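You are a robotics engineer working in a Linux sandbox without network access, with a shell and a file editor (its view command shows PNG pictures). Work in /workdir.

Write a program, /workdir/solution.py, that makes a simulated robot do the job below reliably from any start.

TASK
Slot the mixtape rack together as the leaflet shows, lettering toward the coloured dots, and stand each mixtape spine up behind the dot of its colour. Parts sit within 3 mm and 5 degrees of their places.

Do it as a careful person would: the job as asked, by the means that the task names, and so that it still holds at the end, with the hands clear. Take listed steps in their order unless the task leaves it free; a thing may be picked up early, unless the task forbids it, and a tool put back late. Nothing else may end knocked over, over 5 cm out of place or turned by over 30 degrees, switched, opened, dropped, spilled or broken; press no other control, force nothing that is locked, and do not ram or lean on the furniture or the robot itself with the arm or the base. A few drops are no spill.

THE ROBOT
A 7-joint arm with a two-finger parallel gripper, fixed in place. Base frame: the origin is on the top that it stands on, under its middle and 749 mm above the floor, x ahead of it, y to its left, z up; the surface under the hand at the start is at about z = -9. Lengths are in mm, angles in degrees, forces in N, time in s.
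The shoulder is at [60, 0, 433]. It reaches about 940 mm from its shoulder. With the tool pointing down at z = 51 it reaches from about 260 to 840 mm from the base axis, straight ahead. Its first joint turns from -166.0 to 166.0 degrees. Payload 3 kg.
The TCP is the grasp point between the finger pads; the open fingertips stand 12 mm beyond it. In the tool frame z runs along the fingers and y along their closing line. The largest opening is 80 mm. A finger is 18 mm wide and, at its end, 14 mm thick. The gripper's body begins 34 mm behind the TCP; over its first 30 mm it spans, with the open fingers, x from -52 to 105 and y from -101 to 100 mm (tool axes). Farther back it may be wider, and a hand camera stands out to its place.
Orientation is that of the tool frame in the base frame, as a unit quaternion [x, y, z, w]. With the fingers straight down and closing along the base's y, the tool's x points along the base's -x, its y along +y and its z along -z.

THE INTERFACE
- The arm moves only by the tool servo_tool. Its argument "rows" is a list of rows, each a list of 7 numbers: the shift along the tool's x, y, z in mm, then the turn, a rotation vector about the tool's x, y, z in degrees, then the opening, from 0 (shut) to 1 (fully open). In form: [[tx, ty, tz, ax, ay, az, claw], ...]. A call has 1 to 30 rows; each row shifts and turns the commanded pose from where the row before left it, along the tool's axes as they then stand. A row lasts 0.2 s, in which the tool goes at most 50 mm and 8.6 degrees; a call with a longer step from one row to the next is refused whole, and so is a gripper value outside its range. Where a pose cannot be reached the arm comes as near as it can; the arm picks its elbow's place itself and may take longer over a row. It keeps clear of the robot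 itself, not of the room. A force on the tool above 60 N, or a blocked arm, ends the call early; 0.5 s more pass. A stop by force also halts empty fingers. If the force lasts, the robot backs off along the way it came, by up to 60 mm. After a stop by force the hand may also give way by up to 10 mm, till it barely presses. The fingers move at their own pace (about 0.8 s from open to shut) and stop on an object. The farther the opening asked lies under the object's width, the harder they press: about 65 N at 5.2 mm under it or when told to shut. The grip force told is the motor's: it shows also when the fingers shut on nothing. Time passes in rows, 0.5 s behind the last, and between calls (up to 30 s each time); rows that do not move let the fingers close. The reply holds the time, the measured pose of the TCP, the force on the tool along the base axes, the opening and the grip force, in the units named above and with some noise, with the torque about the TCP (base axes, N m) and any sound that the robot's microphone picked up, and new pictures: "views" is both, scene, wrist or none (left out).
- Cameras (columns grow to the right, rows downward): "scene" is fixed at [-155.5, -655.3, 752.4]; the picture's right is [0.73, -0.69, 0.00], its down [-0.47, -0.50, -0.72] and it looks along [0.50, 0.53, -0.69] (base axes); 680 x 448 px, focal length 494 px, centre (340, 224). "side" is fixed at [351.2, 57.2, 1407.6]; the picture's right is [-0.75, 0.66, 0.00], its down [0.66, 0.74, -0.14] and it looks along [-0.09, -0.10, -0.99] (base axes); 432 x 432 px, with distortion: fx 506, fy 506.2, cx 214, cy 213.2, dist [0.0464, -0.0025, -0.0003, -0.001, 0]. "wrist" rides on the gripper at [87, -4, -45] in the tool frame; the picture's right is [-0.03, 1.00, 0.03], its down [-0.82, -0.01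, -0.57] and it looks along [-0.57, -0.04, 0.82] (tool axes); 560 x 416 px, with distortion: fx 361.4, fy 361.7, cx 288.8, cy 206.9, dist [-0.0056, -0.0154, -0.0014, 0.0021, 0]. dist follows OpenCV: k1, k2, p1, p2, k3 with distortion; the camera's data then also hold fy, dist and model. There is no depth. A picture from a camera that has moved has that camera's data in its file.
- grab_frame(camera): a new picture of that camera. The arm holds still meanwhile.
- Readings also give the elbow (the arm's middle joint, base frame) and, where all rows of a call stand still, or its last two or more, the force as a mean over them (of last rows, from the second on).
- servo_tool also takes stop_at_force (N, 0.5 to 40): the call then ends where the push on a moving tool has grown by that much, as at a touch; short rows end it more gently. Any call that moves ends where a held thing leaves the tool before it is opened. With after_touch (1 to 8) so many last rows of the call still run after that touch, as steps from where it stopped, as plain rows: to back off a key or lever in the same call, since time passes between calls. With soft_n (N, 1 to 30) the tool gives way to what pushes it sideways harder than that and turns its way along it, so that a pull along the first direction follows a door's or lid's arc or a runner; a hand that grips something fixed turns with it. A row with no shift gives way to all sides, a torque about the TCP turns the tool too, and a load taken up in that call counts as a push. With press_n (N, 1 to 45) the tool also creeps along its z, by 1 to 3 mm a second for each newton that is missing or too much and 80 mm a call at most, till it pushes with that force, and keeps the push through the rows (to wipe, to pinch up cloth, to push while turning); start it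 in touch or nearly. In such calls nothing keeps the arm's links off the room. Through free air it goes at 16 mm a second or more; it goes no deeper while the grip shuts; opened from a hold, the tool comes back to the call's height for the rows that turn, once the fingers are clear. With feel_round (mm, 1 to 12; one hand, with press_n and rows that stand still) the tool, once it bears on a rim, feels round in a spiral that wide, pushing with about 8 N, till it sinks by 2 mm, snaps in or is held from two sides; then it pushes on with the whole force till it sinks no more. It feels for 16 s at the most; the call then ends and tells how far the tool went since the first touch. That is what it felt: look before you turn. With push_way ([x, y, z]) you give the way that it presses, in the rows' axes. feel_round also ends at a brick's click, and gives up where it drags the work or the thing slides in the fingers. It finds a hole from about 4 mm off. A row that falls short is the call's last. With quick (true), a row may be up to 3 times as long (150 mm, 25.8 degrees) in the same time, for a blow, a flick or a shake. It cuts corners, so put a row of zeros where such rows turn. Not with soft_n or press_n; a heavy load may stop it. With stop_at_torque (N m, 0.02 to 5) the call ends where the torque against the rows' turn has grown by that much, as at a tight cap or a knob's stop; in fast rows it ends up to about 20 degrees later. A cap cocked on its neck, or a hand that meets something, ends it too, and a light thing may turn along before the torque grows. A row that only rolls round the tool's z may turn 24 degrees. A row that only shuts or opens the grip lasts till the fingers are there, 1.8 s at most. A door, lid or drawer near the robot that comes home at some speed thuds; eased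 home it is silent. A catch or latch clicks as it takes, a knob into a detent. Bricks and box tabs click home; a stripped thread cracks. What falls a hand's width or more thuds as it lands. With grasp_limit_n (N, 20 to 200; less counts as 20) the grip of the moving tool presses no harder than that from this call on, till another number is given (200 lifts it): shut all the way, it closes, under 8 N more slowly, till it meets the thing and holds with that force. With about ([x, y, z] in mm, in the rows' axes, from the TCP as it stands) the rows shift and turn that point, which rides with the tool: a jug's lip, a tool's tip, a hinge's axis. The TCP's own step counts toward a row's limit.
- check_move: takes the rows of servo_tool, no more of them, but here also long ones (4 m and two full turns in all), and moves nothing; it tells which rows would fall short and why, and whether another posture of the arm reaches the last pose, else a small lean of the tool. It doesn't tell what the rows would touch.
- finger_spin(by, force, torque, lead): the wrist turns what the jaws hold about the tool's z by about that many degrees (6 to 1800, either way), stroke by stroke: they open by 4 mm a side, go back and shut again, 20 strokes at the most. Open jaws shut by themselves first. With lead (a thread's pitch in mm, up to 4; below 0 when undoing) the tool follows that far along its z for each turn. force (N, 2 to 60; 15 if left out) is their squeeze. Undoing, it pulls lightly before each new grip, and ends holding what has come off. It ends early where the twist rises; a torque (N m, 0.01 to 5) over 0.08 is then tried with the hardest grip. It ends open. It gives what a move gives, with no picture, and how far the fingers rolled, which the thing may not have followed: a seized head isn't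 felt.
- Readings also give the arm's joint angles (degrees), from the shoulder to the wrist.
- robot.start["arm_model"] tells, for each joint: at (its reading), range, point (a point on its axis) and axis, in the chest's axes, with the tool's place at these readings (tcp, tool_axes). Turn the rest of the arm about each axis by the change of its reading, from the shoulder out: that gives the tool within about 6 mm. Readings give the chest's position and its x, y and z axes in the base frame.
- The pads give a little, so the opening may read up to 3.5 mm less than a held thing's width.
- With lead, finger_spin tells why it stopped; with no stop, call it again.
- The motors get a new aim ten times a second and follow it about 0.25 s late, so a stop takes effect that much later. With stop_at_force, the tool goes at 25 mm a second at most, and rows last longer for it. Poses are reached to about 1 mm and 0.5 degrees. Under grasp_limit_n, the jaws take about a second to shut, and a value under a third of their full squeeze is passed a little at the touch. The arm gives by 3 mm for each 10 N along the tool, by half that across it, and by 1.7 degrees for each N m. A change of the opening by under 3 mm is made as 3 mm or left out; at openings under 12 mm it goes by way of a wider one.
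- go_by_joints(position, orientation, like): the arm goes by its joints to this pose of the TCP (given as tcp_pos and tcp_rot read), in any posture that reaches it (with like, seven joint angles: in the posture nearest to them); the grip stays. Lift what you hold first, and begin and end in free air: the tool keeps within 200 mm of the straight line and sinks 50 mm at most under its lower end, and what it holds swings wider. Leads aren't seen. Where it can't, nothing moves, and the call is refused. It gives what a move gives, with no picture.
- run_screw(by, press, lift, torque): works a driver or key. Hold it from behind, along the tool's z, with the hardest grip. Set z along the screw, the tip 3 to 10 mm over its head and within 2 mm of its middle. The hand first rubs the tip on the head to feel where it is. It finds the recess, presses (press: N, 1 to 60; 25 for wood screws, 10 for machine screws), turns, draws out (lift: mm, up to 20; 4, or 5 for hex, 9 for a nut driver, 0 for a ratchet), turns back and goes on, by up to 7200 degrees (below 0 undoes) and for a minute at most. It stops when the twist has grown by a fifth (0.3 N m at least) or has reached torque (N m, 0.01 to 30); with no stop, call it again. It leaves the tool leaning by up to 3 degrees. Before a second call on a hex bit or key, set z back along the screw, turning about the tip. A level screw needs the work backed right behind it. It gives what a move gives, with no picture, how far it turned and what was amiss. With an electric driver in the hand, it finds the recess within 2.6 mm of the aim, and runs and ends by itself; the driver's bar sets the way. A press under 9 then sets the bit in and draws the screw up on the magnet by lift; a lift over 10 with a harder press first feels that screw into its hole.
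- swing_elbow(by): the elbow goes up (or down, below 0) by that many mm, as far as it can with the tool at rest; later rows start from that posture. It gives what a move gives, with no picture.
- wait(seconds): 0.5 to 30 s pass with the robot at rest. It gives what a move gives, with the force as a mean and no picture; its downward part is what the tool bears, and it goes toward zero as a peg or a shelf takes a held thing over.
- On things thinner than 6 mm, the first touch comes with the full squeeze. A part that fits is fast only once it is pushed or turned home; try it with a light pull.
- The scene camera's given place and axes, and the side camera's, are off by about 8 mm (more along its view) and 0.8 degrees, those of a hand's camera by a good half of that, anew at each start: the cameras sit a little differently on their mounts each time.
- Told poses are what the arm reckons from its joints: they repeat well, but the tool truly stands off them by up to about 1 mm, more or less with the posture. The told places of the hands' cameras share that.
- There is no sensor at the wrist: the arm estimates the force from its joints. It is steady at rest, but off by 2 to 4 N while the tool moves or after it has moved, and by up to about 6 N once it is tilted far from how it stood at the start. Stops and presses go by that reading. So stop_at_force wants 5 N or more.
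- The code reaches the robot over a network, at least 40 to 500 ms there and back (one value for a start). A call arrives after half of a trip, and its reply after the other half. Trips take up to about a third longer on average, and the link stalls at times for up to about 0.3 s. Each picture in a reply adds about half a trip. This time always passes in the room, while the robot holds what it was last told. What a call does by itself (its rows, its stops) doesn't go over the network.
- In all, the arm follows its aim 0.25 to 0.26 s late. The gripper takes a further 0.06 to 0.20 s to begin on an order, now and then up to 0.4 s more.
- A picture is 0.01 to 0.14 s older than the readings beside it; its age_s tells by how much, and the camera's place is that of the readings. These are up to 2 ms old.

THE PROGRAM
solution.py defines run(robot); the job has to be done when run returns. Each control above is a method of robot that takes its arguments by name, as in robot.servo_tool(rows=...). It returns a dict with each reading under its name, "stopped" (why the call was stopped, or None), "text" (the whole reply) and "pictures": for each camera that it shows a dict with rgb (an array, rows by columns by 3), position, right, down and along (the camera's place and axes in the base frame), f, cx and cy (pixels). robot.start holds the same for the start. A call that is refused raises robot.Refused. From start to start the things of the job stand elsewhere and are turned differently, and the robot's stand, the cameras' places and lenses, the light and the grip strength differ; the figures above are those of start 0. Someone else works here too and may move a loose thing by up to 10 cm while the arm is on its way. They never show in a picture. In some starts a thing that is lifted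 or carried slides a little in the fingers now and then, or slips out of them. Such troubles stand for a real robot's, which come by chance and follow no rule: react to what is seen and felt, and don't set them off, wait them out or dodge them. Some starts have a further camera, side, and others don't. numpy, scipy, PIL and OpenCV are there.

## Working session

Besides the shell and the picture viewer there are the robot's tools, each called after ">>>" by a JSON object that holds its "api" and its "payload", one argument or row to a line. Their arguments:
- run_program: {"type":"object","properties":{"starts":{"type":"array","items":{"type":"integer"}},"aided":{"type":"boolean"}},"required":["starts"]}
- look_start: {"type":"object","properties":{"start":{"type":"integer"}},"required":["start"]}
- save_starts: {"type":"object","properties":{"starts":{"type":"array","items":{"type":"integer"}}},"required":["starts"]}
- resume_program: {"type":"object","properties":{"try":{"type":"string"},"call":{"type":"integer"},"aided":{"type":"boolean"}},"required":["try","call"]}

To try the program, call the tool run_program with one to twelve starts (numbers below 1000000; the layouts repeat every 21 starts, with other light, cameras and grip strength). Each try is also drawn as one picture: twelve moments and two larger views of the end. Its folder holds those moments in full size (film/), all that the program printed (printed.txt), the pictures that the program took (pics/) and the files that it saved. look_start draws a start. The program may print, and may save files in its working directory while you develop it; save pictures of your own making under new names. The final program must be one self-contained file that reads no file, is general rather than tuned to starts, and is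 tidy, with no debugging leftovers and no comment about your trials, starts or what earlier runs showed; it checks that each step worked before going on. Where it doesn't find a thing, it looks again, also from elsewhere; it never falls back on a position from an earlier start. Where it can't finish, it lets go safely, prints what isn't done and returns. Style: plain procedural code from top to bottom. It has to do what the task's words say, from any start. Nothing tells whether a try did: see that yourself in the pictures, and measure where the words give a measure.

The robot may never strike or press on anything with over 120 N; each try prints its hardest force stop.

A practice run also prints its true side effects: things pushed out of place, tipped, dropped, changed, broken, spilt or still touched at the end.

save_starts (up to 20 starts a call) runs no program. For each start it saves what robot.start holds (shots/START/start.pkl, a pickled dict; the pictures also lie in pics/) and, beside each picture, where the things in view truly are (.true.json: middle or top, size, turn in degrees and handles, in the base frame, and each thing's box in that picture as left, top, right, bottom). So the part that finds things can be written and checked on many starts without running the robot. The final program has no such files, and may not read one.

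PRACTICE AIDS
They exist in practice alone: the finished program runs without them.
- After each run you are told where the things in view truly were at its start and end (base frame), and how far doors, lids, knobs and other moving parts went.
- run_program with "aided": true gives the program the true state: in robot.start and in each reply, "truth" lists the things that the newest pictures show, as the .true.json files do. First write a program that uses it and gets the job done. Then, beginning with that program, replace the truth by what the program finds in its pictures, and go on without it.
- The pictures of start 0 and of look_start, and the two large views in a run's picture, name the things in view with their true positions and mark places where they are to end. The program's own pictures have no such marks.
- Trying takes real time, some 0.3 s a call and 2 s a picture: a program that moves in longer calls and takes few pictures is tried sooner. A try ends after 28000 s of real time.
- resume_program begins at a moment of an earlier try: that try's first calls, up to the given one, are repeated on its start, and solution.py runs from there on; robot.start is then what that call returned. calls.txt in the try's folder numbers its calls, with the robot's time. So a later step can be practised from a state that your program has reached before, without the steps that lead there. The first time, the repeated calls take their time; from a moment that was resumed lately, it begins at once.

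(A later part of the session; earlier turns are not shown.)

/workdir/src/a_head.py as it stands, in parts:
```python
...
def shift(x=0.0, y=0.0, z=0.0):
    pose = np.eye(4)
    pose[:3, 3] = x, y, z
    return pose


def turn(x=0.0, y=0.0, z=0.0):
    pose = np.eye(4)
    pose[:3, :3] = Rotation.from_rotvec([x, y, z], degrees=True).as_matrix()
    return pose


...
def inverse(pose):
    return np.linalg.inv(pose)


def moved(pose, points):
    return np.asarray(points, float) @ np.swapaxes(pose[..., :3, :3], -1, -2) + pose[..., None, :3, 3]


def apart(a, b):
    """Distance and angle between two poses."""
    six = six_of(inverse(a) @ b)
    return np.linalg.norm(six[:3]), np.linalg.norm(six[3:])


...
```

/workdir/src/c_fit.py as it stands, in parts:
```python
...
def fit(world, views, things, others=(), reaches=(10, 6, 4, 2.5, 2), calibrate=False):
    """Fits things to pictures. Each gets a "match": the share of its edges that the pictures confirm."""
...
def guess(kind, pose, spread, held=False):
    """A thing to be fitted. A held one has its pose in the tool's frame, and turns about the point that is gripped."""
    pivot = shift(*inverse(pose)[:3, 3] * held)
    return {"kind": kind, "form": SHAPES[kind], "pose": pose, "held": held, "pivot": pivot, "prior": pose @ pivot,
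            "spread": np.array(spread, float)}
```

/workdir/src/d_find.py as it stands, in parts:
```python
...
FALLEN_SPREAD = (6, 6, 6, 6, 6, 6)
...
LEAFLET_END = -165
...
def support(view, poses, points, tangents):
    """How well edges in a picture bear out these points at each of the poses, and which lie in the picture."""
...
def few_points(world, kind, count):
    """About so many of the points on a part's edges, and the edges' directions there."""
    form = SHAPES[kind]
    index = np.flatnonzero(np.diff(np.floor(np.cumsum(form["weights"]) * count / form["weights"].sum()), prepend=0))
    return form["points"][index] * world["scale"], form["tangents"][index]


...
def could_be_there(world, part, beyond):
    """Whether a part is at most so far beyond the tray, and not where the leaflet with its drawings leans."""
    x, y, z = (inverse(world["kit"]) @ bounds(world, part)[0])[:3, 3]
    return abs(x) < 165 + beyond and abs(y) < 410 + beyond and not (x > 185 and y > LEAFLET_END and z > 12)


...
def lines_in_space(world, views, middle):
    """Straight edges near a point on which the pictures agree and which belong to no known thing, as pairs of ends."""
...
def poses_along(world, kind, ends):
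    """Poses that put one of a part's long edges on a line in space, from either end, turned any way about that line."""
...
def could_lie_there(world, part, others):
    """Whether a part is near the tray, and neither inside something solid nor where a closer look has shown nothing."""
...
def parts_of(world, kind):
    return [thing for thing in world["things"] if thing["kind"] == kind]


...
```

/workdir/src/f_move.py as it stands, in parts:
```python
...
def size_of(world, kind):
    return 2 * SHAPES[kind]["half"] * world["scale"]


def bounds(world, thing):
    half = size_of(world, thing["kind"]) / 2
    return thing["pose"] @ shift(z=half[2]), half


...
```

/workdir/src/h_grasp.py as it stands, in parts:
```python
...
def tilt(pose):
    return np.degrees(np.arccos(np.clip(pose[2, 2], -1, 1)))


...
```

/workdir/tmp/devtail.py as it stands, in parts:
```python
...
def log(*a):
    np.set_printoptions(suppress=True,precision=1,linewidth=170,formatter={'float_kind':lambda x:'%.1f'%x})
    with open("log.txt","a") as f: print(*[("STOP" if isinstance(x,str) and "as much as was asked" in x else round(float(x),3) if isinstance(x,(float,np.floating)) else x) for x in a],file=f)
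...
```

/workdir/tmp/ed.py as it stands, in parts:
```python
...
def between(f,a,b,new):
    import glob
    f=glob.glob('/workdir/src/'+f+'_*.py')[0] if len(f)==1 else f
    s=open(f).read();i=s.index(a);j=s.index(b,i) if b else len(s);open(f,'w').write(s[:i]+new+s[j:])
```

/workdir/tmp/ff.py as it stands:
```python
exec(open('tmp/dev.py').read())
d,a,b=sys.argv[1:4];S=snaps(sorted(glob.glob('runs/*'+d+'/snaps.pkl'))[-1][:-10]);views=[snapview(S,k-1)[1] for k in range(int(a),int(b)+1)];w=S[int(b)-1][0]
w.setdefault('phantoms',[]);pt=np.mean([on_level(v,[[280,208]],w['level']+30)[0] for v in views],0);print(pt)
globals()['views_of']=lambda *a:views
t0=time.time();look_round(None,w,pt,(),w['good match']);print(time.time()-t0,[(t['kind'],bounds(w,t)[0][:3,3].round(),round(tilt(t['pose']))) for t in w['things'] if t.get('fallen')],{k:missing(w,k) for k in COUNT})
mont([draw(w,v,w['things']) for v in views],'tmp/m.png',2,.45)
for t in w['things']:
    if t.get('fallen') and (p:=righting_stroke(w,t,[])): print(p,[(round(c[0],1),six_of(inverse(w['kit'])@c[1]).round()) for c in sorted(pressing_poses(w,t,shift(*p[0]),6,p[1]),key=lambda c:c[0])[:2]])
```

View /workdir/tmp/m.png

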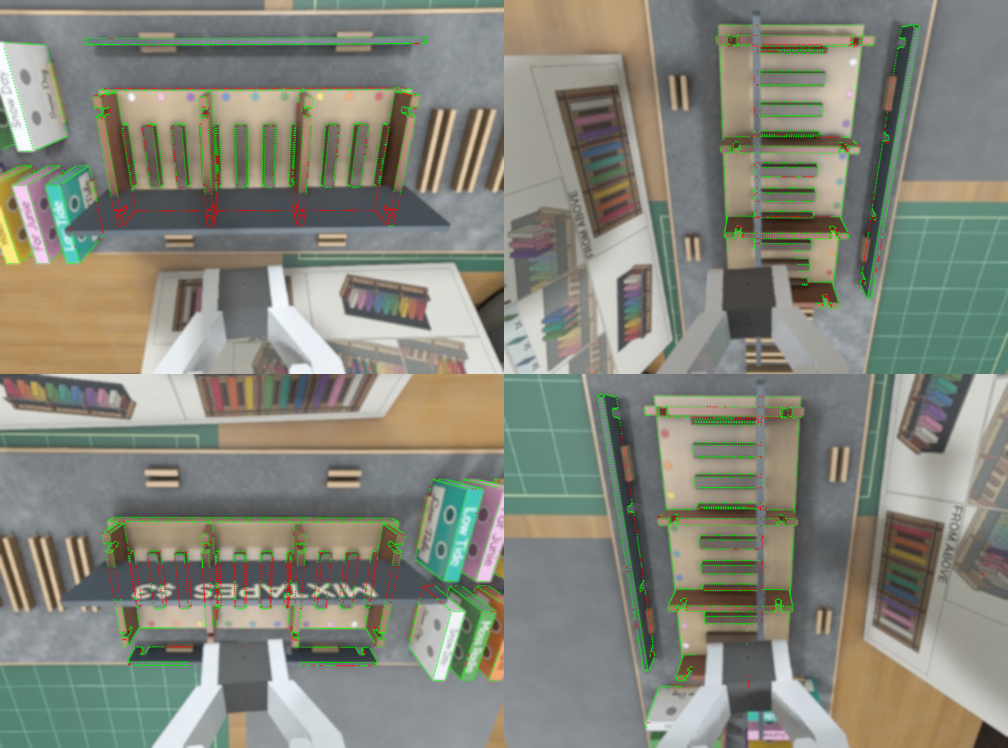

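```bash
cd /workdir && cp -r src tmp/src_bak_036 && cat > tmp/e1.py <<'EOF'
exec(open('tmp/ed.py').read())
between('d','def find_fallen','def parts_of','''def lookalikes(world, part):
    """Poses in which a part shows much the same edges: upside down, or with its other face where the one was."""
    _, thickness, height = size_of(world, part["kind"])
    changes = [flip @ shift(y=y) for flip in (np.eye(4), shift(z=height) @ turn(y=180)) for y in (0, -thickness, thickness)]
    return [guess(part["kind"], part["pose"] @ change, FALLEN_SPREAD) for change in changes[1:]]


def find_fallen(world, views, kind, middle, least):
    """A part of this kind that the pictures show lying anyhow near a point, or None."""
    points, tangents = few_points(world, kind, 40)
    found = []
    for ends in lines_in_space(world, views, middle):
        poses = poses_along(world, kind, ends)
        poses = poses[moved(poses, points)[..., 2].min(1) > world["level"] - 20]
        if len(poses):
            good, inside = np.sum([support(view, poses, points, tangents) for view in views], (0, 3))
            likeness = good / (inside + len(points))
            found.append((likeness.max(), guess(kind, poses[likeness.argmax()], FALLEN_SPREAD)))
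    others = [thing for thing in world["things"] if not thing.get("doubted")]
    known = [bounds(world, thing)[0] for thing in parts_of(world, kind)]
    trials, parts = [part for _, part in sorted(found, key=lambda entry: -entry[0])], []
    for _ in range(2):
        for part in itertools.islice((part for part in trials if could_lie_there(world, part, others)), 10):
            fit(world, [dict(view) for view in views], [part], others, reaches=(8, 5, 3, 2, 2))
            log("cand fallen", kind, round(part["match"], 2), round(part["shown"]), bounds(world, part)[0][:3, 3], tilt(part["pose"]))  #dev
            if all(apart(bounds(world, part)[0], pose)[0] > 10 for pose in known):
                parts.append(part)
        parts.sort(key=lambda part: -part["shown"] * (part["match"] - 0.55))
        trials = [other for part in parts[:2] if part["match"] > 0.55 for other in lookalikes(world, part)]
    if parts and parts[0]["match"] > least and parts[0]["shown"] > 20:
        return dict(parts[0], fallen=True, stray=True)
    return None


''')
EOF
cat tmp/ed.py; python3 tmp/e1.py; tail -50 src/d_find.py | head -12; V=1 python3 tmp/ff.py start118 29 32 2>&1 | grep -v refit | tail -30
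```

```text
def sub(f,a,b):
    import glob
    f=glob.glob('/workdir/src/'+f+'_*.py')[0] if len(f)==1 else f
    s=open(f).read(); assert s.count(a)==1,(f,a,s.count(a)); open(f,'w').write(s.replace(a,b))
def between(f,a,b,new):
    import glob
    f=glob.glob('/workdir/src/'+f+'_*.py')[0] if len(f)==1 else f
    s=open(f).read();i=s.index(a);j=s.index(b,i) if b else len(s);open(f,'w').write(s[:i]+new+s[j:])
    pose, half = bounds(world, part)
    solid = boxes_of(world, world["base"]) + [scaled_box(world, world["kit"], limits) for limits in (TRAY_SLAB, DIVIDER_HOLDER)]
    boxes = [bounds(world, thing) for thing in others[1:] if "tape" in (thing["kind"], part["kind"])] + STAND
    return (could_be_there(world, part, 300) and box_gap([np.eye(4)], [(pose, half)], boxes)[0] > -6
            and box_gap([np.eye(4)], [(pose, np.ones(3))], solid)[0] > 0
            and not any(apart(pose, other)[0] < 5 and abs(pose[:3, 1] @ other[:3, 1]) > 0.99 for other in world["phantoms"]))


def lookalikes(world, part):
    """Poses in which a part shows much the same edges: upside down, or with its other face where the one was."""
    _, thickness, height = size_of(world, part["kind"])
    changes = [flip @ shift(y=y) for flip in (np.eye(4), shift(z=height) @ turn(y=180)) for y in (0, -thickness, thickness)]
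[531.54  73.65  37.27]
cand fallen sign 0.51 304 [497.84 111.97  67.67] 79.23849335738232
cand fallen sign 0.47 247 [ 448.68 -233.63   49.09] 172.54442837422098
cand fallen sign 0.57 146 [402.72 -35.88 191.8 ] 3.640197313186574
cand fallen sign 0.61 114 [ 434.82 -251.77   68.96] 31.543133062527613
cand fallen sign 0.41 501 [439.85 137.91  48.75] 161.94663502756666
cand fallen sign 0.46 329 [ 458.03 -178.62   51.63] 137.39688258520133
cand fallen sign 0.49 92 [ 472.54 -252.    166.64] 82.0430663206019
cand fallen sign 0.64 476 [533.33  76.45 100.67] 179.83299840517654
cand fallen sign 0.64 252 [663.24 -32.13  50.6 ] 25.184399723876272
cand fallen sign 0.48 173 [651.03 311.94  44.76] 15.875416923002813
cand fallen sign 0.53 494 [530.92  78.39 100.18] 176.27466518093905
cand fallen sign 0.47 488 [534.56  73.9   98.54] 176.23029685118374
cand fallen sign 0.92 235 [531.22  74.77  98.87] 0.17584535999717643
cand fallen sign 0.54 270 [531.08  79.58 102.72] 3.151263700833767
cand fallen sign 0.65 259 [536.04  73.27 100.05] 3.58891294984234
cand fallen sign 0.62 298 [660.17 -27.07  52.18] 28.26972047359741
cand fallen sign 0.63 311 [664.97 -36.16  52.94] 22.49621739128535
cand fallen sign 0.37 500 [663.76 -31.65  49.19] 154.77965015877234
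cand fallen sign 0.43 523 [662.3  -29.61  45.44] 151.90141716588516
cand fallen sign 0.39 527 [664.66 -35.67  54.93] 157.38517149709614
39.51393723487854 [('sign', array([531.,  74.,  99.]), 0)] {'divider': 0, 'sign': 0, 'rail': 0, 'tape': 0}
```

```bash
cd /workdir && cat > tmp/e1.py <<'EOF'
exec(open('tmp/ed.py').read())
between('d','def could_be_there','def find_parts','''def could_be_there(world, part, beyond):
    """Whether a part reaches at most so far beyond the tray, and is not where the leaflet with its drawings leans."""
    pose, half = bounds(world, part)
    x, y, z = moved(inverse(world["kit"]) @ pose, [(0, 0, 0), (-half[0], 0, 0), (half[0], 0, 0)]).T
    on_leaflet = x[0] > 185 and y[0] > LEAFLET_END and z[0] > 12
    return abs(x).max() < 165 + beyond and abs(y).max() < 410 + beyond and not on_leaflet


''')
EOF
python3 tmp/e1.py; grep -n could_be_there src/*; cat src/a_head.py src/b_shapes.py src/e_arm.py
```

```text
src/d_find.py:121:def could_be_there(world, part, beyond):
src/d_find.py:133:             if could_be_there(world, entry[1], 110)]
src/d_find.py:194:    return (could_be_there(world, part, 300) and box_gap([np.eye(4)], [(pose, half)], boxes)[0] > -6
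src/h_grasp.py:227:                     + 3 * (not could_be_there(world, dict(thing, pose=way[-1] @ thing["pose"]), 0)))
"""Slots the mixtape rack together and stands each mixtape behind the dot of its colour.

Lengths are in mm and angles in degrees. A pose is a 4 x 4 matrix. A part's own frame has its origin in
the middle of its lower edge, x along it, y through its thickness and z up. The base has its dots at -x.
"""
import itertools

import cv2
import numpy as np
from scipy.optimize import linear_sum_assignment
from scipy.sparse.csgraph import dijkstra
from scipy.spatial import cKDTree
from scipy.spatial.transform import Rotation


# ---------------------------------------------------------------- poses

def shift(x=0.0, y=0.0, z=0.0):
    pose = np.eye(4)
    pose[:3, 3] = x, y, z
    return pose


def turn(x=0.0, y=0.0, z=0.0):
    pose = np.eye(4)
    pose[:3, :3] = Rotation.from_rotvec([x, y, z], degrees=True).as_matrix()
    return pose


def pose_of(six):
    return shift(*six[:3]) @ turn(*six[3:])


def six_of(pose):
    return np.r_[pose[:3, 3], Rotation.from_matrix(pose[:3, :3]).as_rotvec(degrees=True)]


def inverse(pose):
    return np.linalg.inv(pose)


def moved(pose, points):
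    return np.asarray(points, float) @ np.swapaxes(pose[..., :3, :3], -1, -2) + pose[..., None, :3, 3]


def apart(a, b):
    """Distance and angle between two poses."""
    six = six_of(inverse(a) @ b)
    return np.linalg.norm(six[:3]), np.linalg.norm(six[3:])


def heading(pose):
    return np.degrees(np.arctan2(pose[1, 0], pose[0, 0]))


def unit(vectors):
    return vectors / np.maximum(np.linalg.norm(vectors, axis=-1, keepdims=True), 1e-9)


# ---------------------------------------------------------------- the kit's shapes, up to a scale that is measured

SLOTS = (168.25, 56.1, -56.1, -168.25)
BAYS = tuple(middle + step for middle in (112.17, 0, -112.17) for step in (35, 0, -35))
BASE_TOP, RIB_TOP, DOT_X, NOTCH_X = 21, 33, -71, 61.1
SEAT_Z = {"divider": 5, "sign": 29.7, "rail": 29.7, "tape": BASE_TOP}
UPRIGHT = turn(x=90)
ACROSS = turn(z=90) @ turn(x=90)


def prism(frame, half, *loops):
    """Outlines in a frame's xy plane, drawn out by `half` to both sides."""
    loops = [np.array(loop, float) for loop in loops]
    return {"frame": frame, "half": half, "from": np.concatenate(loops),
            "to": np.concatenate([np.roll(loop, -1, 0) for loop in loops])}


def rectangle(x0, x1, y0, y1):
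    return [(x0, y0), (x1, y0), (x1, y1), (x0, y1)]


def mirrored(half_outline):
    return half_outline + [(-x, y) for x, y in reversed(half_outline)]


def notch(middle, half, mouth, floor, bevel=2.5):
    """A notch with a bevelled mouth, as a piece of an outline that runs towards +x."""
    lip = mouth + np.sign(floor - mouth) * bevel
    return [(middle - half - bevel, mouth), (middle - half, lip), (middle - half, floor),
            (middle + half, floor), (middle + half, lip), (middle + half + bevel, mouth)]


def shape(prisms):
    """Prisms, their bounds, and points spread over their edges."""
    starts, ends = [], []
    for part in prisms:
        a, b = ([moved(part["frame"], np.c_[corners, np.full(len(corners), side * part["half"])]) for side in (-1, 1)]
                for corners in (part["from"], part["to"]))
        starts += [a[0], a[1], a[0]]
        ends += [b[0], b[1], a[1]]
    starts, spans = np.concatenate(starts), np.concatenate(ends) - np.concatenate(starts)
    lengths = np.linalg.norm(spans, axis=1)
    counts = np.where(lengths < 3, 0, np.maximum(3, lengths // 3)).astype(int)
    edge = np.repeat(np.arange(len(counts)), counts)
    along = np.concatenate([np.arange(1, n + 1) / (n + 1) for n in counts])
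    return {"prisms": prisms, "points": starts[edge] + spans[edge] * along[:, None], "tangents": unit(spans)[edge],
            "edge": edge, "weights": counts[edge] ** -0.5, "half": np.ptp(starts, axis=0) / 2}


def base_shape():
    plate = prism(shift(z=BASE_TOP / 2), BASE_TOP / 2, rectangle(-79.9, 79.9, -185, 185),
                  *[rectangle(-35.45, 35.45, y - 4.3, y + 4.3) for y in SLOTS])
    ribs = [((a + b) / 2, 8.25, 6) for a, b in zip(BAYS, BAYS[1:]) if a - b < 36]
    ribs += [(y + side * 8.8, 3, 0.7) for y in SLOTS for side in (-1, 1) if abs(y + side) < SLOTS[0]]
    return shape([plate] + [prism(shift(y=y) @ ACROSS, 40.1, mirrored([(foot, BASE_TOP), (top, RIB_TOP)]))
                            for y, foot, top in ribs])


def divider_shape():
    outline = [(33.5, 0), (35, 1.5), (35, 16), (78, 16), (78, 61)] + notch(NOTCH_X, 3.45, 61, 42.8)[::-1]
    return shape([prism(UPRIGHT, 4, mirrored(outline))])


def board_shape(height):
    notches = notch(SLOTS[1], 4.6, 0, 18.2) + notch(SLOTS[0], 4.6, 0, 18.2)
    return shape([prism(UPRIGHT, 3, mirrored(notches + [(185, 0), (185, height - 4), (181, height)]))])


SHAPES = {"base": base_shape(), "divider": divider_shape(), "sign": board_shape(100), "rail": board_shape(36),
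          "tape": shape([prism(UPRIGHT, 8.45, rectangle(-54.45, 54.45, 0, 70))])}


# ---------------------------------------------------------------- the arm and what it must keep clear of

def box(x0, x1, y0, y1, z0, z1):
    low, high = np.array([x0, y0, z0], float), np.array([x1, y1, z1], float)
    return shift(*(low + high) / 2), (high - low) / 2


SHOULDER, UPPER_ARM, FOREARM, WRIST = np.array([(60, 0, 433), (82.5, 0, 316), (-82.5, 0, 384), (-88, 0, 207)])
JOINT_RANGE = np.array([(-164, 164), (-99, 99), (-164, 164), (30, 174), (-164, 164), (-33, 125), (-209, 119)], float)
STAND = [box(-195, 150, -130, 215, 70, 100), box(-95, 132, -80, 80, 100, 240), box(-190, -135, 145, 200, 100, 1000)]
HAND = [box(-27, 27, -102, 102, -60, -34), box(-32, 32, -102, 102, -105, -60), box(-45, 45, -92, 92, -150, -105),
        box(-53, -25, -19, 19, -95, -51), box(62, 116, -22, 22, -85, -38), box(25, 70, -10, 10, -100, -62)]
# Balls round the links: the link's number, the middle in the link's frame, the radius.
BALLS = np.array([(1, 0, -75, 0, 58), (1, 0, -25, 0, 60), (1, 0, -30, -70, 60), (1, 0, 0, -120, 60), (1, 0, 0, -170, 60),
                  (2, 0, 25, 0, 60), (2, 0, 75, 0, 58), (2, 0, 30, 70, 60), (2, 0, 0, 120, 58), (2, 0, 0, 170, 58),
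                  (3, 0, 0, 230, 58), (3, 82, 55, 316, 56), (4, 0, -55, 0, 56), (4, -80, 0, 80, 58),
                  (5, 0, 0, -230, 56), (5, 0, 45, -170, 48), (5, 0, 85, -110, 36), (5, 0, 90, -55, 38),
                  (5, 0, 82, 0, 50), (5, 0, 35, 0, 50), (6, 0, -5, 0, 50), (6, -88, 0, -35, 48), (6, -88, 0, 25, 48)], float)
TRUNK, FAR_LINKS = BALLS[:, 0] <= 2, BALLS[:, 0] >= 5


def about(axis, angles):
    """Rotation matrices about y (axis 1) or z (axis 2) for angles in radians."""
    angles = np.asarray(angles, float)
    i, j = (axis + 1) % 3, (axis + 2) % 3
    matrix = np.zeros(angles.shape + (3, 3))
    matrix[..., axis, axis] = 1
    matrix[..., i, i] = matrix[..., j, j] = np.cos(angles)
    matrix[..., j, i], matrix[..., i, j] = np.sin(angles), -np.sin(angles)
    return matrix


def arm_at(postures):
    """The tool's poses and the balls' middles for rows of joint angles."""
    angles = np.radians(np.atleast_2d(postures))
    rotation, origin = np.eye(3), np.tile(SHOULDER, (len(angles), 1))
    balls = np.zeros((len(angles), len(BALLS), 3))
    for joint, offset in enumerate((None, None, UPPER_ARM, FOREARM, None, WRIST, None)):
        rotation = rotation @ about(2 - joint % 2, angles[:, joint])
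        own = BALLS[:, 0] == joint + 1
        balls[:, own] = origin[:, None] + BALLS[own, 1:4] @ rotation.transpose(0, 2, 1)
        if offset is not None:
            origin = origin + rotation @ offset
    tools = np.tile(np.eye(4), (len(angles), 1, 1))
    tools[:, :3, :3], tools[:, :3, 3] = rotation, origin
    return tools, balls


def postures_for(tool, step=3.0):
    """Rows of joint angles that bring the tool to a pose, one for each `step` of the last joint and each branch."""
    q7 = np.radians(np.repeat(np.arange(*JOINT_RANGE[6], step), 4))
    wrist_branch, shoulder_branch = np.tile([1, 1, -1, -1], len(q7) // 4), np.tile([1, -1], len(q7) // 2)
    sixth = tool[:3, :3] @ about(2, -q7)
    span = np.einsum("nij,ni->nj", sixth, tool[:3, 3] - sixth @ WRIST - SHOULDER)
    upper, fore = np.linalg.norm(UPPER_ARM), np.linalg.norm(FOREARM)
    with np.errstate(invalid="ignore"):
        q4 = (np.arccos(((span ** 2).sum(1) - upper ** 2 - fore ** 2) / (2 * upper * fore))
              + np.arccos(UPPER_ARM @ FOREARM / upper / fore))
        in_fourth = about(1, -q4) @ UPPER_ARM + FOREARM
        q6 = (wrist_branch * np.arccos(in_fourth[:, 2] / np.hypot(span[:, 0], span[:, 2]))
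              - np.arctan2(span[:, 0], span[:, 2]))
        in_fifth = np.einsum("nij,nj->ni", about(1, q6), span)
        q5 = np.arctan2(0, in_fourth[:, 0]) - np.arctan2(in_fifth[:, 1], in_fifth[:, 0])
        third = sixth @ about(1, -q6) @ about(2, -q5) @ about(1, -q4)
        q2 = shoulder_branch * np.arccos(third[:, 2, 2])
        q1 = np.arctan2(shoulder_branch * third[:, 1, 2], shoulder_branch * third[:, 0, 2])
        q3 = np.arctan2(shoulder_branch * third[:, 2, 1], -shoulder_branch * third[:, 2, 0])
        postures = (np.degrees(np.c_[q1, q2, q3, q4, q5, q6, q7]) - JOINT_RANGE[:, 0]) % 360 + JOINT_RANGE[:, 0]
        return postures[np.all((postures > JOINT_RANGE[:, 0] + 2) & (postures < JOINT_RANGE[:, 1] - 2), 1)]


def stacked(boxes):
    return np.array([pose for pose, _ in boxes]), np.array([half for _, half in boxes])


def box_gap(carriers, carried, boxes):
    """For each carrier pose, the least gap between the boxes that it carries and the fixed boxes."""
    (own, own_half), (fixed, fixed_half) = stacked(carried), stacked(boxes)
    relative = inverse(np.asarray(carriers)[:, None] @ own)[:, :, None] @ fixed
    other = np.swapaxes(relative[..., :3, :3], -1, -2)
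    crossed = np.cross(np.eye(3)[:, None], other[..., None, :, :]).reshape(other.shape[:-2] + (9, 3))
    axes = np.concatenate([np.broadcast_to(np.eye(3), other.shape), other, unit(crossed + 1e-6)], -2)
    gaps = (abs(axes @ relative[..., :3, 3:]) - abs(axes) @ own_half[:, None, :, None]
            - abs(axes @ relative[..., :3, :3]) @ fixed_half[:, :, None])
    return gaps.max((3, 4)).min((1, 2))


def ball_gap(middles, radii, boxes):
    poses, halves = stacked(boxes)
    beyond = abs(moved(inverse(poses), middles[:, None])) - halves[:, None]
    return (np.linalg.norm(np.maximum(beyond, 0), axis=-1) - radii).min((1, 2))


def arm_gap(postures, boxes, carried):
    """For each posture, the least gap of the links to the boxes, the stand, each other and what the tool carries."""
    tools, balls = arm_at(postures)
    radii = BALLS[:, 4]
    between = np.linalg.norm(balls[:, TRUNK, None] - balls[:, None, FAR_LINKS], axis=-1)
    return np.min([ball_gap(balls[:, ~TRUNK], radii[~TRUNK], boxes + STAND),
                   ball_gap(moved(inverse(tools), balls[:, TRUNK]), radii[TRUNK], carried),
                   (between - radii[TRUNK, None] - radii[FAR_LINKS]).min((1, 2))], 0)


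def awkwardness(postures):
    """Least with the elbow up and all joints far from their ends."""
    room = np.minimum(postures - JOINT_RANGE[:, 0], JOINT_RANGE[:, 1] - postures)
    q2, q3 = np.radians(postures[:, 1:3]).T
    return (3 * (np.maximum(1 - room / [25, 25, 25, 12, 25, 25, 25], 0) ** 2).sum(1) + 2 * (np.sin(q2) * np.sin(q3)) ** 2
            + (postures[:, 2] / 110) ** 2 + (postures[:, 4] / 110) ** 2 + 6 * (abs(postures[:, 4]) > 90))
```

```bash
cd /workdir && cat src/f_move.py src/h_grasp.py
```

```text
# ---------------------------------------------------------------- moving

TRAVEL_HEIGHT = 135


class Trouble(Exception):
    """A step did not work."""


def size_of(world, kind):
    return 2 * SHAPES[kind]["half"] * world["scale"]


def bounds(world, thing):
    half = size_of(world, thing["kind"]) / 2
    return thing["pose"] @ shift(z=half[2]), half


def scaled_box(world, frame, limits):
    pose, half = box(*np.multiply(limits, world["scale"]))
    return frame @ pose, half


def boxes_of(world, thing):
    if thing["kind"] != "base":
        return [bounds(world, thing)]
    plate, ribs = (-80, 80, -185, 185, 0, BASE_TOP), (-40, 40, -163, 163, 0, RIB_TOP)
    return [scaled_box(world, thing["pose"], limits) for limits in (plate, ribs)]


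def fingers(width):
    return [box(-9, 9, -width / 2 - 14, width / 2 + 14, -8, 12), box(-11, 11, -width / 2 - 26, width / 2 + 26, -34, -16)]


def carried_boxes(world):
    return HAND + fingers(world["opening"]) + [bounds(world, thing) for thing in world["things"] if thing["held"]]


def obstacles(world, but=None):
    """Boxes round the things, the table, and the strip behind the kit.

    The leaflet leans in that strip, at the dividers' end. Its other end is entered only for a part that has fallen.
    """
    boxes = [one for thing in world["things"] if thing is not but and not thing["held"] for one in boxes_of(world, thing)]
    boxes.append(box(-2000, 2000, -2000, 2000, -500, world["floor"]))
    if "kit" in world:
        fallen = any(thing.get("fallen") for thing in world["things"])
        pose, half = box(0, 150, LEAFLET_END if fallen else -600, 600, 0, 335)
        boxes.append((world["kit"] @ shift(x=172) @ turn(y=30) @ pose, half))
    return boxes


def note(world, reply, aim):
    """Keeps a reply, and the pose from which the next rows count."""
    tool = told_tool(reply)
    distance, angle = apart(aim, tool)
    world.update(reply=reply, tool=tool, posture=np.array(reply["joint angles"]),
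                 aim=aim if distance < 1.5 and angle < 0.8 and not reply["stopped"] else tool)


def rows_to(start, goal, opening, pace):
    six = six_of(inverse(start) @ goal)
    count = int(max(1, np.ceil(np.linalg.norm(six[:3]) / pace), np.ceil(np.linalg.norm(six[3:]) / min(pace / 2, 7))))
    return [[*(turn(*-six[3:] * row / count)[:3, :3] @ six[:3] / count).tolist(), *(six[3:] / count).tolist(),
             float(opening) / 80] for row in range(count)]


def slide(robot, world, *legs, **options):
    """Straight moves, each leg a (pose, mm a row). Tells whether the last pose was reached."""
    rows, goal = [], world["aim"]
    for pose, pace in legs:
        rows += rows_to(goal, pose, world["opening"], pace)
        goal = pose
    for first in range(0, len(rows), 30):
        reply = robot.servo_tool(rows=rows[first:first + 30], **options)
        if reply["stopped"] or "out of reach" in reply["text"]:
            break
    note(world, reply, goal)
    distance, angle = apart(goal, world["tool"])
    return not reply["stopped"] and distance < 4 and angle < 2.5


def set_opening(robot, world, opening):
    world["opening"] = opening
    note(world, robot.servo_tool(rows=[[0, 0, 0, 0, 0, 0, float(opening) / 80]] * 2), world["aim"])
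    return world["reply"]["gripper_width"]


def posture_chain(world, tools, carried):
    """The handiest clear postures in which the arm follows these poses, as far as it can, and what they cost."""
    boxes, chains, costs = obstacles(world), None, None
    for tool in tools:
        postures = postures_for(tool)
        if not len(postures):
            break
        gaps = arm_gap(postures, boxes, carried)
        own = awkwardness(postures) + 6 * np.maximum(1 - gaps / 40, 0) ** 2 + np.where(gaps < 3, np.inf, 0)
        if chains is None:
            longer, totals = postures[:, None], own + np.linalg.norm(postures - world["posture"], axis=1) / 600
        else:
            steps = abs(postures[:, None] - chains[:, -1]).max(2)
            ways = costs + np.where(steps < 30, (steps / 8) ** 2, np.inf)
            longer, totals = np.concatenate([chains[ways.argmin(1)], postures[:, None]], 1), own + ways.min(1)
        if totals.min() == np.inf:
            break
        chains, costs = longer, totals
    if chains is None:
        return np.inf, []
    return costs.min() / chains.shape[1] + 3 * (len(tools) - chains.shape[1]), chains[costs.argmin()]


def way_is_clear(world, start, goal, height):
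    """Whether the arm keeps its distance from everything while its joints run straight to another posture."""
    postures = np.linspace(start, goal, int(abs(goal - start).max() / 4) + 5)
    tools, boxes, carried = arm_at(postures)[0], obstacles(world), carried_boxes(world)
    gone = np.r_[0, np.cumsum(np.linalg.norm(np.diff(tools[:, :3, 3], axis=0), axis=1))]
    lean = np.degrees(np.arccos(np.clip(-tools[:, 2, 2], -1, 1)))
    gaps = np.minimum(box_gap(tools, carried, boxes + STAND), arm_gap(postures, boxes, carried))
    above = box_gap(tools, carried, [box(-2000, 2000, -2000, 2000, -2000, world["floor"])])
    return lean.max() < max(lean[0], lean[-1]) + 25 and all(
        np.all(room >= np.minimum(wanted, np.minimum(room[0] + rise * gone, room[-1] + rise * (gone[-1] - gone)) - 3))
        for room, wanted, rise in ((gaps, 25, 0.08), (above, height - 15, 0.5)))


def route(world, goal, height, scattered=0):
    """Postures that lead clear of everything to the goal posture, or None. Scattered ones widen the search."""
    if way_is_clear(world, world["posture"], goal, height):
        return [goal]
    nodes, carried = [world["posture"], goal], carried_boxes(world)
    ends = arm_at(nodes)[0]
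    middle = ends.mean(0)[:3, 3]
    for posture, tool in zip(nodes[:2], ends):
        outward = unit((tool[:3, 3] - SHOULDER) * [1, 1, 0])
        for rise, out, along in itertools.product((30, 90, 180, 300), (-70, 0, 70, 160), (0, 1)):
            options = postures_for(shift(*outward * out + (middle - tool[:3, 3]) * along + [0, 0, rise]) @ tool, 6.0)
            if len(options):
                nodes.append(options[(np.linalg.norm(options - posture, axis=1) + 30 * awkwardness(options)).argmin()])
    between = np.linspace(*nodes[:2], scattered) + np.random.default_rng(0).normal(0, 18, (scattered, 7))
    nodes = np.concatenate([nodes, np.clip(between, JOINT_RANGE[:, 0] + 3, JOINT_RANGE[:, 1] - 3)])
    gaps = np.minimum(box_gap(arm_at(nodes)[0], carried, obstacles(world) + STAND), arm_gap(nodes, obstacles(world), carried))
    nodes = nodes[(gaps > 25) | (np.arange(len(nodes)) < 2)]
    lengths = np.linalg.norm(nodes[:, None] - nodes, axis=2) + 30
    for _ in range(500):
        distances, towards = dijkstra(lengths, indices=1, return_predecessors=True)
        if distances[0] > 1e5:
            break
        path = [0]
        while path[-1] != 1:
            path.append(towards[path[-1]])
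        bad = next(((a, b) for a, b in zip(path, path[1:]) if not way_is_clear(world, nodes[a], nodes[b], height)), None)
        if bad is None:
            return list(nodes[path[1:]])
        lengths[bad] = lengths[bad[::-1]] = 1e6
    return None


def travel(robot, world, goal):
    """Goes through free air to a posture."""
    postures = route(world, goal, world["headroom"]) or route(world, goal, 0) or route(world, goal, 0, 60)
    if postures is None:
        raise Trouble("there is no clear way for the arm")
    while postures:
        tool = arm_at(postures[0])[0][0]
        try:
            note(world, robot.go_by_joints(position=tool[:3, 3].tolist(), like=postures[0].tolist(),
                                           orientation=Rotation.from_matrix(tool[:3, :3]).as_quat().tolist()), tool)
        except robot.Refused as refusal:
            log("  refused", world["posture"], postures[0], refusal)  #dev
            if abs(postures[0] - world["posture"]).max() < 12 or len(postures) > 12:
                raise Trouble(f"the arm refused a move ({refusal})") from None
            postures.insert(0, (world["posture"] + postures[0]) / 2)
            continue
        if abs(postures[0] - world["posture"]).max() > 15: log("  other posture", world["posture"], postures[0])  #dev
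        if world["reply"]["stopped"]:
            raise Trouble(f"the arm was stopped on its way ({world['reply']['stopped']})")
        postures.pop(0)


def snap(robot, world):
    return wrist_view(world, robot.grab_frame(camera="wrist")["pictures"]["wrist"], world["reply"]["gripper_width"])


def look(robot, world, target, distance, bearing, slant):
    """A picture of a point from a handy pose near this distance, compass bearing and slant, or None."""
    choices, carried = [], carried_boxes(world)
    changes = itertools.product((0, -20, 20, -45, 45, -90, 90, 180), (0, -12, 12, 25), (0, -40, 50, 120))
    for price, swing, tip, back in sorted((abs(s) / 25 + abs(t) / 15 + abs(b) / 50, s, t, b) for s, t, b in changes):
        if choices and price > min(cost for cost, _ in choices):
            break
        camera = (shift(*target) @ turn(z=bearing + swing + 90) @ turn(x=180 - slant - tip) @ shift(z=-distance - back))
        tool = camera @ inverse(world["told_mount"])
        if box_gap([tool], carried, obstacles(world) + STAND)[0] > 25:
            cost, postures = posture_chain(world, [tool], carried)
            choices += [(cost + price, posture) for posture in postures]
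    for _, posture in sorted(choices, key=lambda choice: choice[0])[:4]:
        try:
            travel(robot, world, posture)
        except Trouble:
            if world["reply"]["stopped"]:
                raise
            continue
        return snap(robot, world)
    return None


# ---------------------------------------------------------------- choosing a grip

GRIP_DEPTH = {"divider": 7, "sign": 8, "rail": 5, "tape": 5}
WAY_IN = [shift(z=height) for height in range(20, 130, 20)]

# The tray, about the base's place on it: its holders and rim as low boxes, and spots between them that are flat.
TRAY_SLAB, DIVIDER_HOLDER = (-165, 165, -412, 412, -30, 0), (-62, 62, 222, 395, 0, 16)
TRAY = [DIVIDER_HOLDER, (40, 120, -405, -215, 0, 10), (-120, -40, -405, -235, 0, 10),
        (-165, 165, 405, 412, 0, 3), (-165, 165, -412, -405, 0, 3), (158, 165, -412, 412, 0, 3), (-165, -158, -412, 412, 0, 3)]
TRAY += [(x - 13, x + 13, y - 23, y + 23, 0, 15) for x in (-132, 132) for y in (-113, 113)]
FLAT_SPOTS = [(x, y) for x in (-110, 110) for y in (250, 300, 345)] + [(-100, 0), (100, 0), (0, -290), (0, -345)]


def raised(pose, height):
    return shift(z=height) @ pose


def is_board(part):
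    return part["kind"] in ("sign", "rail")


def tilt(pose):
    return np.degrees(np.arccos(np.clip(pose[2, 2], -1, 1)))


def seats(world, job):
    """The poses in the rack that are right for a job's part."""
    base, kind = world["base"]["pose"], job["kind"]
    seat = base @ shift(*np.r_[job["at"], SEAT_Z[kind]] * world["scale"]) @ turn(z=-90 * (kind in ("sign", "rail")))
    return [seat] if kind == "sign" else [seat, seat @ turn(z=180)]


def tray_boxes(world):
    return [scaled_box(world, world["kit"], limits) for limits in TRAY] + world["bad spots"]


def surroundings(world, thing):
    """Boxes that the hand must keep clear of when it is at a part. The table shows where a part lies deeper than the tray."""
    pose, half = bounds(world, thing)
    floor = min(world["floor"], pose[2, 3] - abs(pose[2, :3]) @ half)
    return obstacles(dict(world, floor=floor), thing) + STAND + [scaled_box(world, world["kit"], TRAY_SLAB)]


def finger_room(world, thing, tool, width):
    """How much wider than a part the fingers open round it: at most so far that they stand half way to its neighbours."""
    boxes = surroundings(world, thing)
    return next((room for room in (15, 11, 8, 5.5, 4.5) if box_gap([tool], fingers(width + 2 * room)[:1], boxes)[0] > -1), 3.5)


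def standing_places(world, thing):
    """Poses on the tray's flat spots, with their prices.

    A part that is far from upright may be stood on end first, if a slanting grip on its top edge can follow there.
    """
    length, thickness, height = size_of(world, thing["kind"])
    ends = (0, -1, 1) if tilt(thing["pose"]) > 40 and not is_board(thing) else (0,)
    places, boxes = [], obstacles(dict(world, floor=-400), thing) + tray_boxes(world) + STAND
    for (x, y), angle, end in itertools.product(FLAT_SPOTS, range(0, 360, 30), ends):
        stance = shift(z=length / 2) @ turn(y=-90 * end) @ shift(z=-height / 2) if end else np.eye(4)
        pose = world["kit"] @ shift(x * world["scale"], y * world["scale"]) @ turn(z=angle) @ stance
        gap = box_gap([np.eye(4)], [bounds(world, dict(thing, pose=pose))], boxes)[0]
        price = 30 / gap + np.linalg.norm((pose - thing["pose"])[:2, 3]) / 300 if gap > 6 else np.inf
        if end and gap > 6:
            tool = pose @ shift(end * (length / 2 - 20), 0, height - 5) @ turn(y=180 + 45 * end)
            price += 6 + 40 * (abs(thing["pose"][2, 0]) > 0.9) + rough_price(world, surroundings(world, thing), tool, thickness)
        if price < np.inf:
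            places.append((price, pose))
    return places


def way_out(world, thing):
    """Shifts that take a part out of its holder, and from under the robot's stand where that overhangs it."""
    pose, half = bounds(world, thing)
    for aside in (0, -15, 15, -30, 30, -45, 45):
        sideways = unit(np.cross([0, 0, 1], pose[:3, 0])) * aside
        way = [shift(z=18)] + [shift(*sideways + [0, 0, height]) for height in range(20, 150, 20)]
        if box_gap(way[1:], [(pose, half)], STAND).min() > 8:
            return way
    return [shift(z=height) for height in range(20, 150, 20)]


def upright_grips(world, thing, leans):
    """Grips on the faces of a standing part. With a lean, the fingers tip the part about its lower edge as they shut.

    A grip has the tool's pose in the part's frame ("hold"), the part's pose once it is gripped ("from"), the width
    between the fingers then ("span"), and the width that they need to get round it ("round").
    """
    kind = thing["kind"]
    length, thickness, height = size_of(world, kind)
    step, usual = (15, 45) if length > 200 else (7, 16)
    most, grips = int((length / 2 - 18) // step) * step, []
    for offset, flip, pitch, lean in itertools.product(range(-most, most + 1, step), (0, 180), range(-50, 51, 10), leans):
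        depth = GRIP_DEPTH[kind] - (tip_depth(pitch) - tip_depth(0)) * (kind == "rail")
        grips.append({"price": (offset / usual) ** 2 + abs(pitch) / 7 + (pitch / 35) ** 4 + lean ** 2 / 4,
                      "hold": shift(offset, 0, height - depth) @ turn(z=flip) @ turn(y=180 + pitch),
                      "from": thing["pose"] @ turn(x=lean), "span": thickness,
                      "round": thickness + 2 * height * np.radians(abs(lean))})
    return grips


def tip_depth(pitch):
    """How far the lowest corner of a pitched finger lies under the TCP."""
    return 12 * np.cos(np.radians(pitch)) + 9 * abs(np.sin(np.radians(pitch)))


def grip_sides(world, thing):
    """The ways to take a part: by its faces from either long edge, or by its long edges from either face.

    Each has a frame on the side that the fingers come from, the width between them, and the depths, the places
    along the part and the leans that they may have.
    """
    length, thickness, height = size_of(world, thing["kind"])
    steps, leans = np.array([0, -0.5, 0.5, -1, 1]), (0, -12, 12, -25, 25, -38, 38, -50, 50)
    sides = [(shift(z=height), thickness, (17, 10), steps * (length / 2 - 15 - 15 * (thing["kind"] == "divider")), leans),
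             (turn(x=180), thickness, (17, 10), steps * 26, leans)]
    edges = {"tape": [(height, steps * 42)], "divider": [(height, steps * 25), (height * 45 / 61, (-47, 47))]}
    for side, (span, offsets) in itertools.product((-1, 1), edges.get(thing["kind"], [])):
        depths = (thickness + 6, thickness - 1.5, 7) if span == height else (7,)
        sides.append((shift(0, -side * thickness / 2, height - span / 2) @ turn(x=90 * side), span, depths, offsets, leans[:3]))
    return sides


def all_grips(world, thing):
    """Grips on a part that lies anyhow. With a lean, the part swings into line with the fingers as they shut and lift."""
    grips = []
    for side, span, depths, offsets, leans in grip_sides(world, thing):
        for offset, flip, pitch, depth, lean in itertools.product(offsets, (0, 180), range(-75, 76, 15), depths, leans):
            middle, angle = side @ shift(offset, 0, -depth / 2), np.radians(abs(lean))
            hold = middle @ shift(z=-depth / 2) @ turn(z=flip) @ turn(y=180 + pitch) @ shift(9 * np.sign(pitch), 0, -12)
            start = thing["pose"] @ middle @ turn(x=lean) @ inverse(middle)
            slant = 180 - tilt(start @ hold)
            if slant < 80 and depth - span / 2 * angle > 5 + abs(lean) / 7:
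                price = (offset / 35) ** 2 + (slant / 35) ** 2 + abs(lean) * (0.2 + abs(pitch) / 200) + 2 * depths.index(depth) ** 2
                grips.append({"price": price, "hold": hold, "from": start, "span": span,
                              "round": span / np.cos(angle) + depth * np.tan(angle)})
    return grips


def ladder(world, kind, hold, pose, way):
    """What it costs to hold a part at a pose and along a way from there, and the postures for that."""
    part = bounds(world, {"kind": kind, "pose": inverse(hold)})
    return posture_chain(world, np.array([np.eye(4)] + way) @ pose @ hold, HAND + [part])


def crampedness(world, boxes, tool, way, width):
    """A price for how near the hand comes to the boxes on its way; infinite where it would touch them."""
    tools = np.array([np.eye(4)] + way[:4]) @ tool
    gap = box_gap(tools[:1], fingers(width), boxes + tray_boxes(world))[0] * 3 + 7
    for some in (tools[:1], tools[1:]):
        if gap > 1:
            gap = min(gap, box_gap(some, HAND, boxes).min(), box_gap(some, fingers(width), boxes).min() * 3 + 10)
    return 6 * max(1 - gap / 12, 0) ** 2 if gap > 1 else np.inf


def rough_price(world, boxes, tool, width):
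    """About what it would cost to grip at a pose of the tool, or at the same with the fingers swapped."""
    prices = [(crampedness(world, boxes, one, WAY_IN, width), one) for one in (tool, tool @ turn(z=180))]
    return min((price + posture_chain(world, [one], HAND)[0] for price, one in prices if price < np.inf), default=np.inf)


def best_move(world, thing, grips, goals, refused=()):
    """The cheapest grip that takes a part to one of the goals, each a (price, pose), or None.

    The grip comes back with its whole "price", the number of its "goal" and the "way" out of the part's place.
    """
    kind, way, best, patience = thing["kind"], way_out(world, thing), {"price": np.inf}, 150
    own, boxes = [bounds(world, dict(thing, pose=np.eye(4)))], surroundings(world, thing)
    for grip in sorted(grips, key=lambda grip: grip["price"]):
        hold, price = grip["hold"], grip["price"] + min(price for price, _ in goals)
        if price > best["price"] or patience < 0:
            break
        if any(np.allclose(hold, other) for other in refused) or box_gap([hold], HAND, own)[0] < 2:
            continue
        price += crampedness(world, boxes, grip["from"] @ hold, way, grip["round"])
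        cost, leaving = ladder(world, kind, hold, grip["from"], way) if price < best["price"] else (np.inf, [])
        price += cost - min(price for price, _ in goals)
        for number in np.argsort([price for price, _ in goals]):
            total = price + goals[number][0]
            if total < best["price"]:
                total += crampedness(world, boxes, goals[number][1] @ hold, WAY_IN, grip["span"])
            if total < best["price"]:
                patience -= best["price"] < 25
                cost, arriving = ladder(world, kind, hold, goals[number][1], WAY_IN)
                total += cost + (np.linalg.norm(leaving[-1] - arriving[-1]) / 200 if len(arriving) > 3 else np.inf)
            if total < best["price"]:
                best = dict(grip, price=total, goal=number, way=way)
    return best if "goal" in best else None


def to_highest_edge(pose, half):
    """The way from a box's middle to the middle of the highest of its long edges."""
    return pose[:3, 1:3] @ (half[1:] * np.sign(pose[2, 1:3]))


def times_tried(stroke, tried):
    return sum(unit(other) @ unit(stroke) > 0.9 for other in tried)


def righting_stroke(world, thing, tried):
    """The spot on a leaning mixtape's highest edge and the shift of that spot which tips it upright, or None."""
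    pose, half = bounds(world, thing)
    to_edge, back = to_highest_edge(pose, half), unit(pose[:3, 1] * pose[2, 1] * [1, 1, 0])
    if thing["kind"] != "tape" or abs(pose[2, 0]) > 0.2 or not 0.24 < abs(pose[2, 1]) < 0.65 or times_tried(back, tried):
        return None
    return pose[:3, 3] + to_edge - 4 * back, back * (1.6 * half[1] - 2 * to_edge @ back)


def freeing_stroke(world, thing, tried):
    """The spot on a fallen part and the shift that best draws it to where a grip across it has room, or None.

    A part that leans on something is drawn lengthwise only, and as far as it goes if there is no such room.
    """
    pose, half = bounds(world, thing)
    if abs(pose[2, 1]) < 0.4 or abs(pose[2, 0]) > 0.55 or is_board(thing) or pose[2, 3] > world["level"] + 38:
        return None
    flat, boxes, choices = abs(pose[2, 1]) > 0.87, surroundings(world, thing), []
    under_side = pose[2, 3] - half[1] if flat else world["level"]
    tool = shift(*pose[:2, 3], under_side + 14) @ turn(z=heading(pose)) @ turn(y=180)
    angles = heading(world["kit"]) + np.arange(0, 360, 15) if flat else heading(pose) + np.array([0, 4, -4, 180, 184, 176])
    for angle, distance in itertools.product(angles, (28, 42, 60, 80, 105, 130, 160, 190)):
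        stroke = turn(z=angle)[:3, 0] * distance
        way = [shift(*part) for part in np.linspace(0, stroke, 8)]
        gaps, steps = (box_gap(way, [(raised(pose, 2), half)], some)
                       for some in (obstacles(dict(world, floor=-400), thing), tray_boxes(world)))
        if gaps.min() > min(gaps[0], 8) - 1:
            price = (distance / 60 + 8 * (steps.min() < min(steps[0], 0) - 1) + 6 * times_tried(stroke, tried)
                     + 3 * (not could_be_there(world, dict(thing, pose=way[-1] @ thing["pose"]), 0)))
            at_most = np.inf if flat else 20 - distance / 30
            choices.append((price + min(rough_price(world, boxes, way[-1] @ tool, 80), at_most), stroke))
    price, stroke = min(choices, key=lambda choice: choice[0], default=(np.inf, None))
    spot = pose[:3, 3] + ([0, 0, half[1] / abs(pose[2, 1])] if flat else to_highest_edge(pose, half))
    return (spot, stroke) if price < 21 else None


def move_to_seat(world, thing, job):
    goals = [(0, seat) for seat in seats(world, job)]
    for leans in ((0,), (-3, 3, -6, 6)) if tilt(thing["pose"]) < 20 else ():
        move = best_move(world, thing, upright_grips(world, thing, leans), goals, job["failed grips"])
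        if move:
            return move
    if is_board(thing) and thing.get("fallen"):
        return best_move(world, thing, all_grips(world, thing), goals, job["failed grips"])
    return None
```

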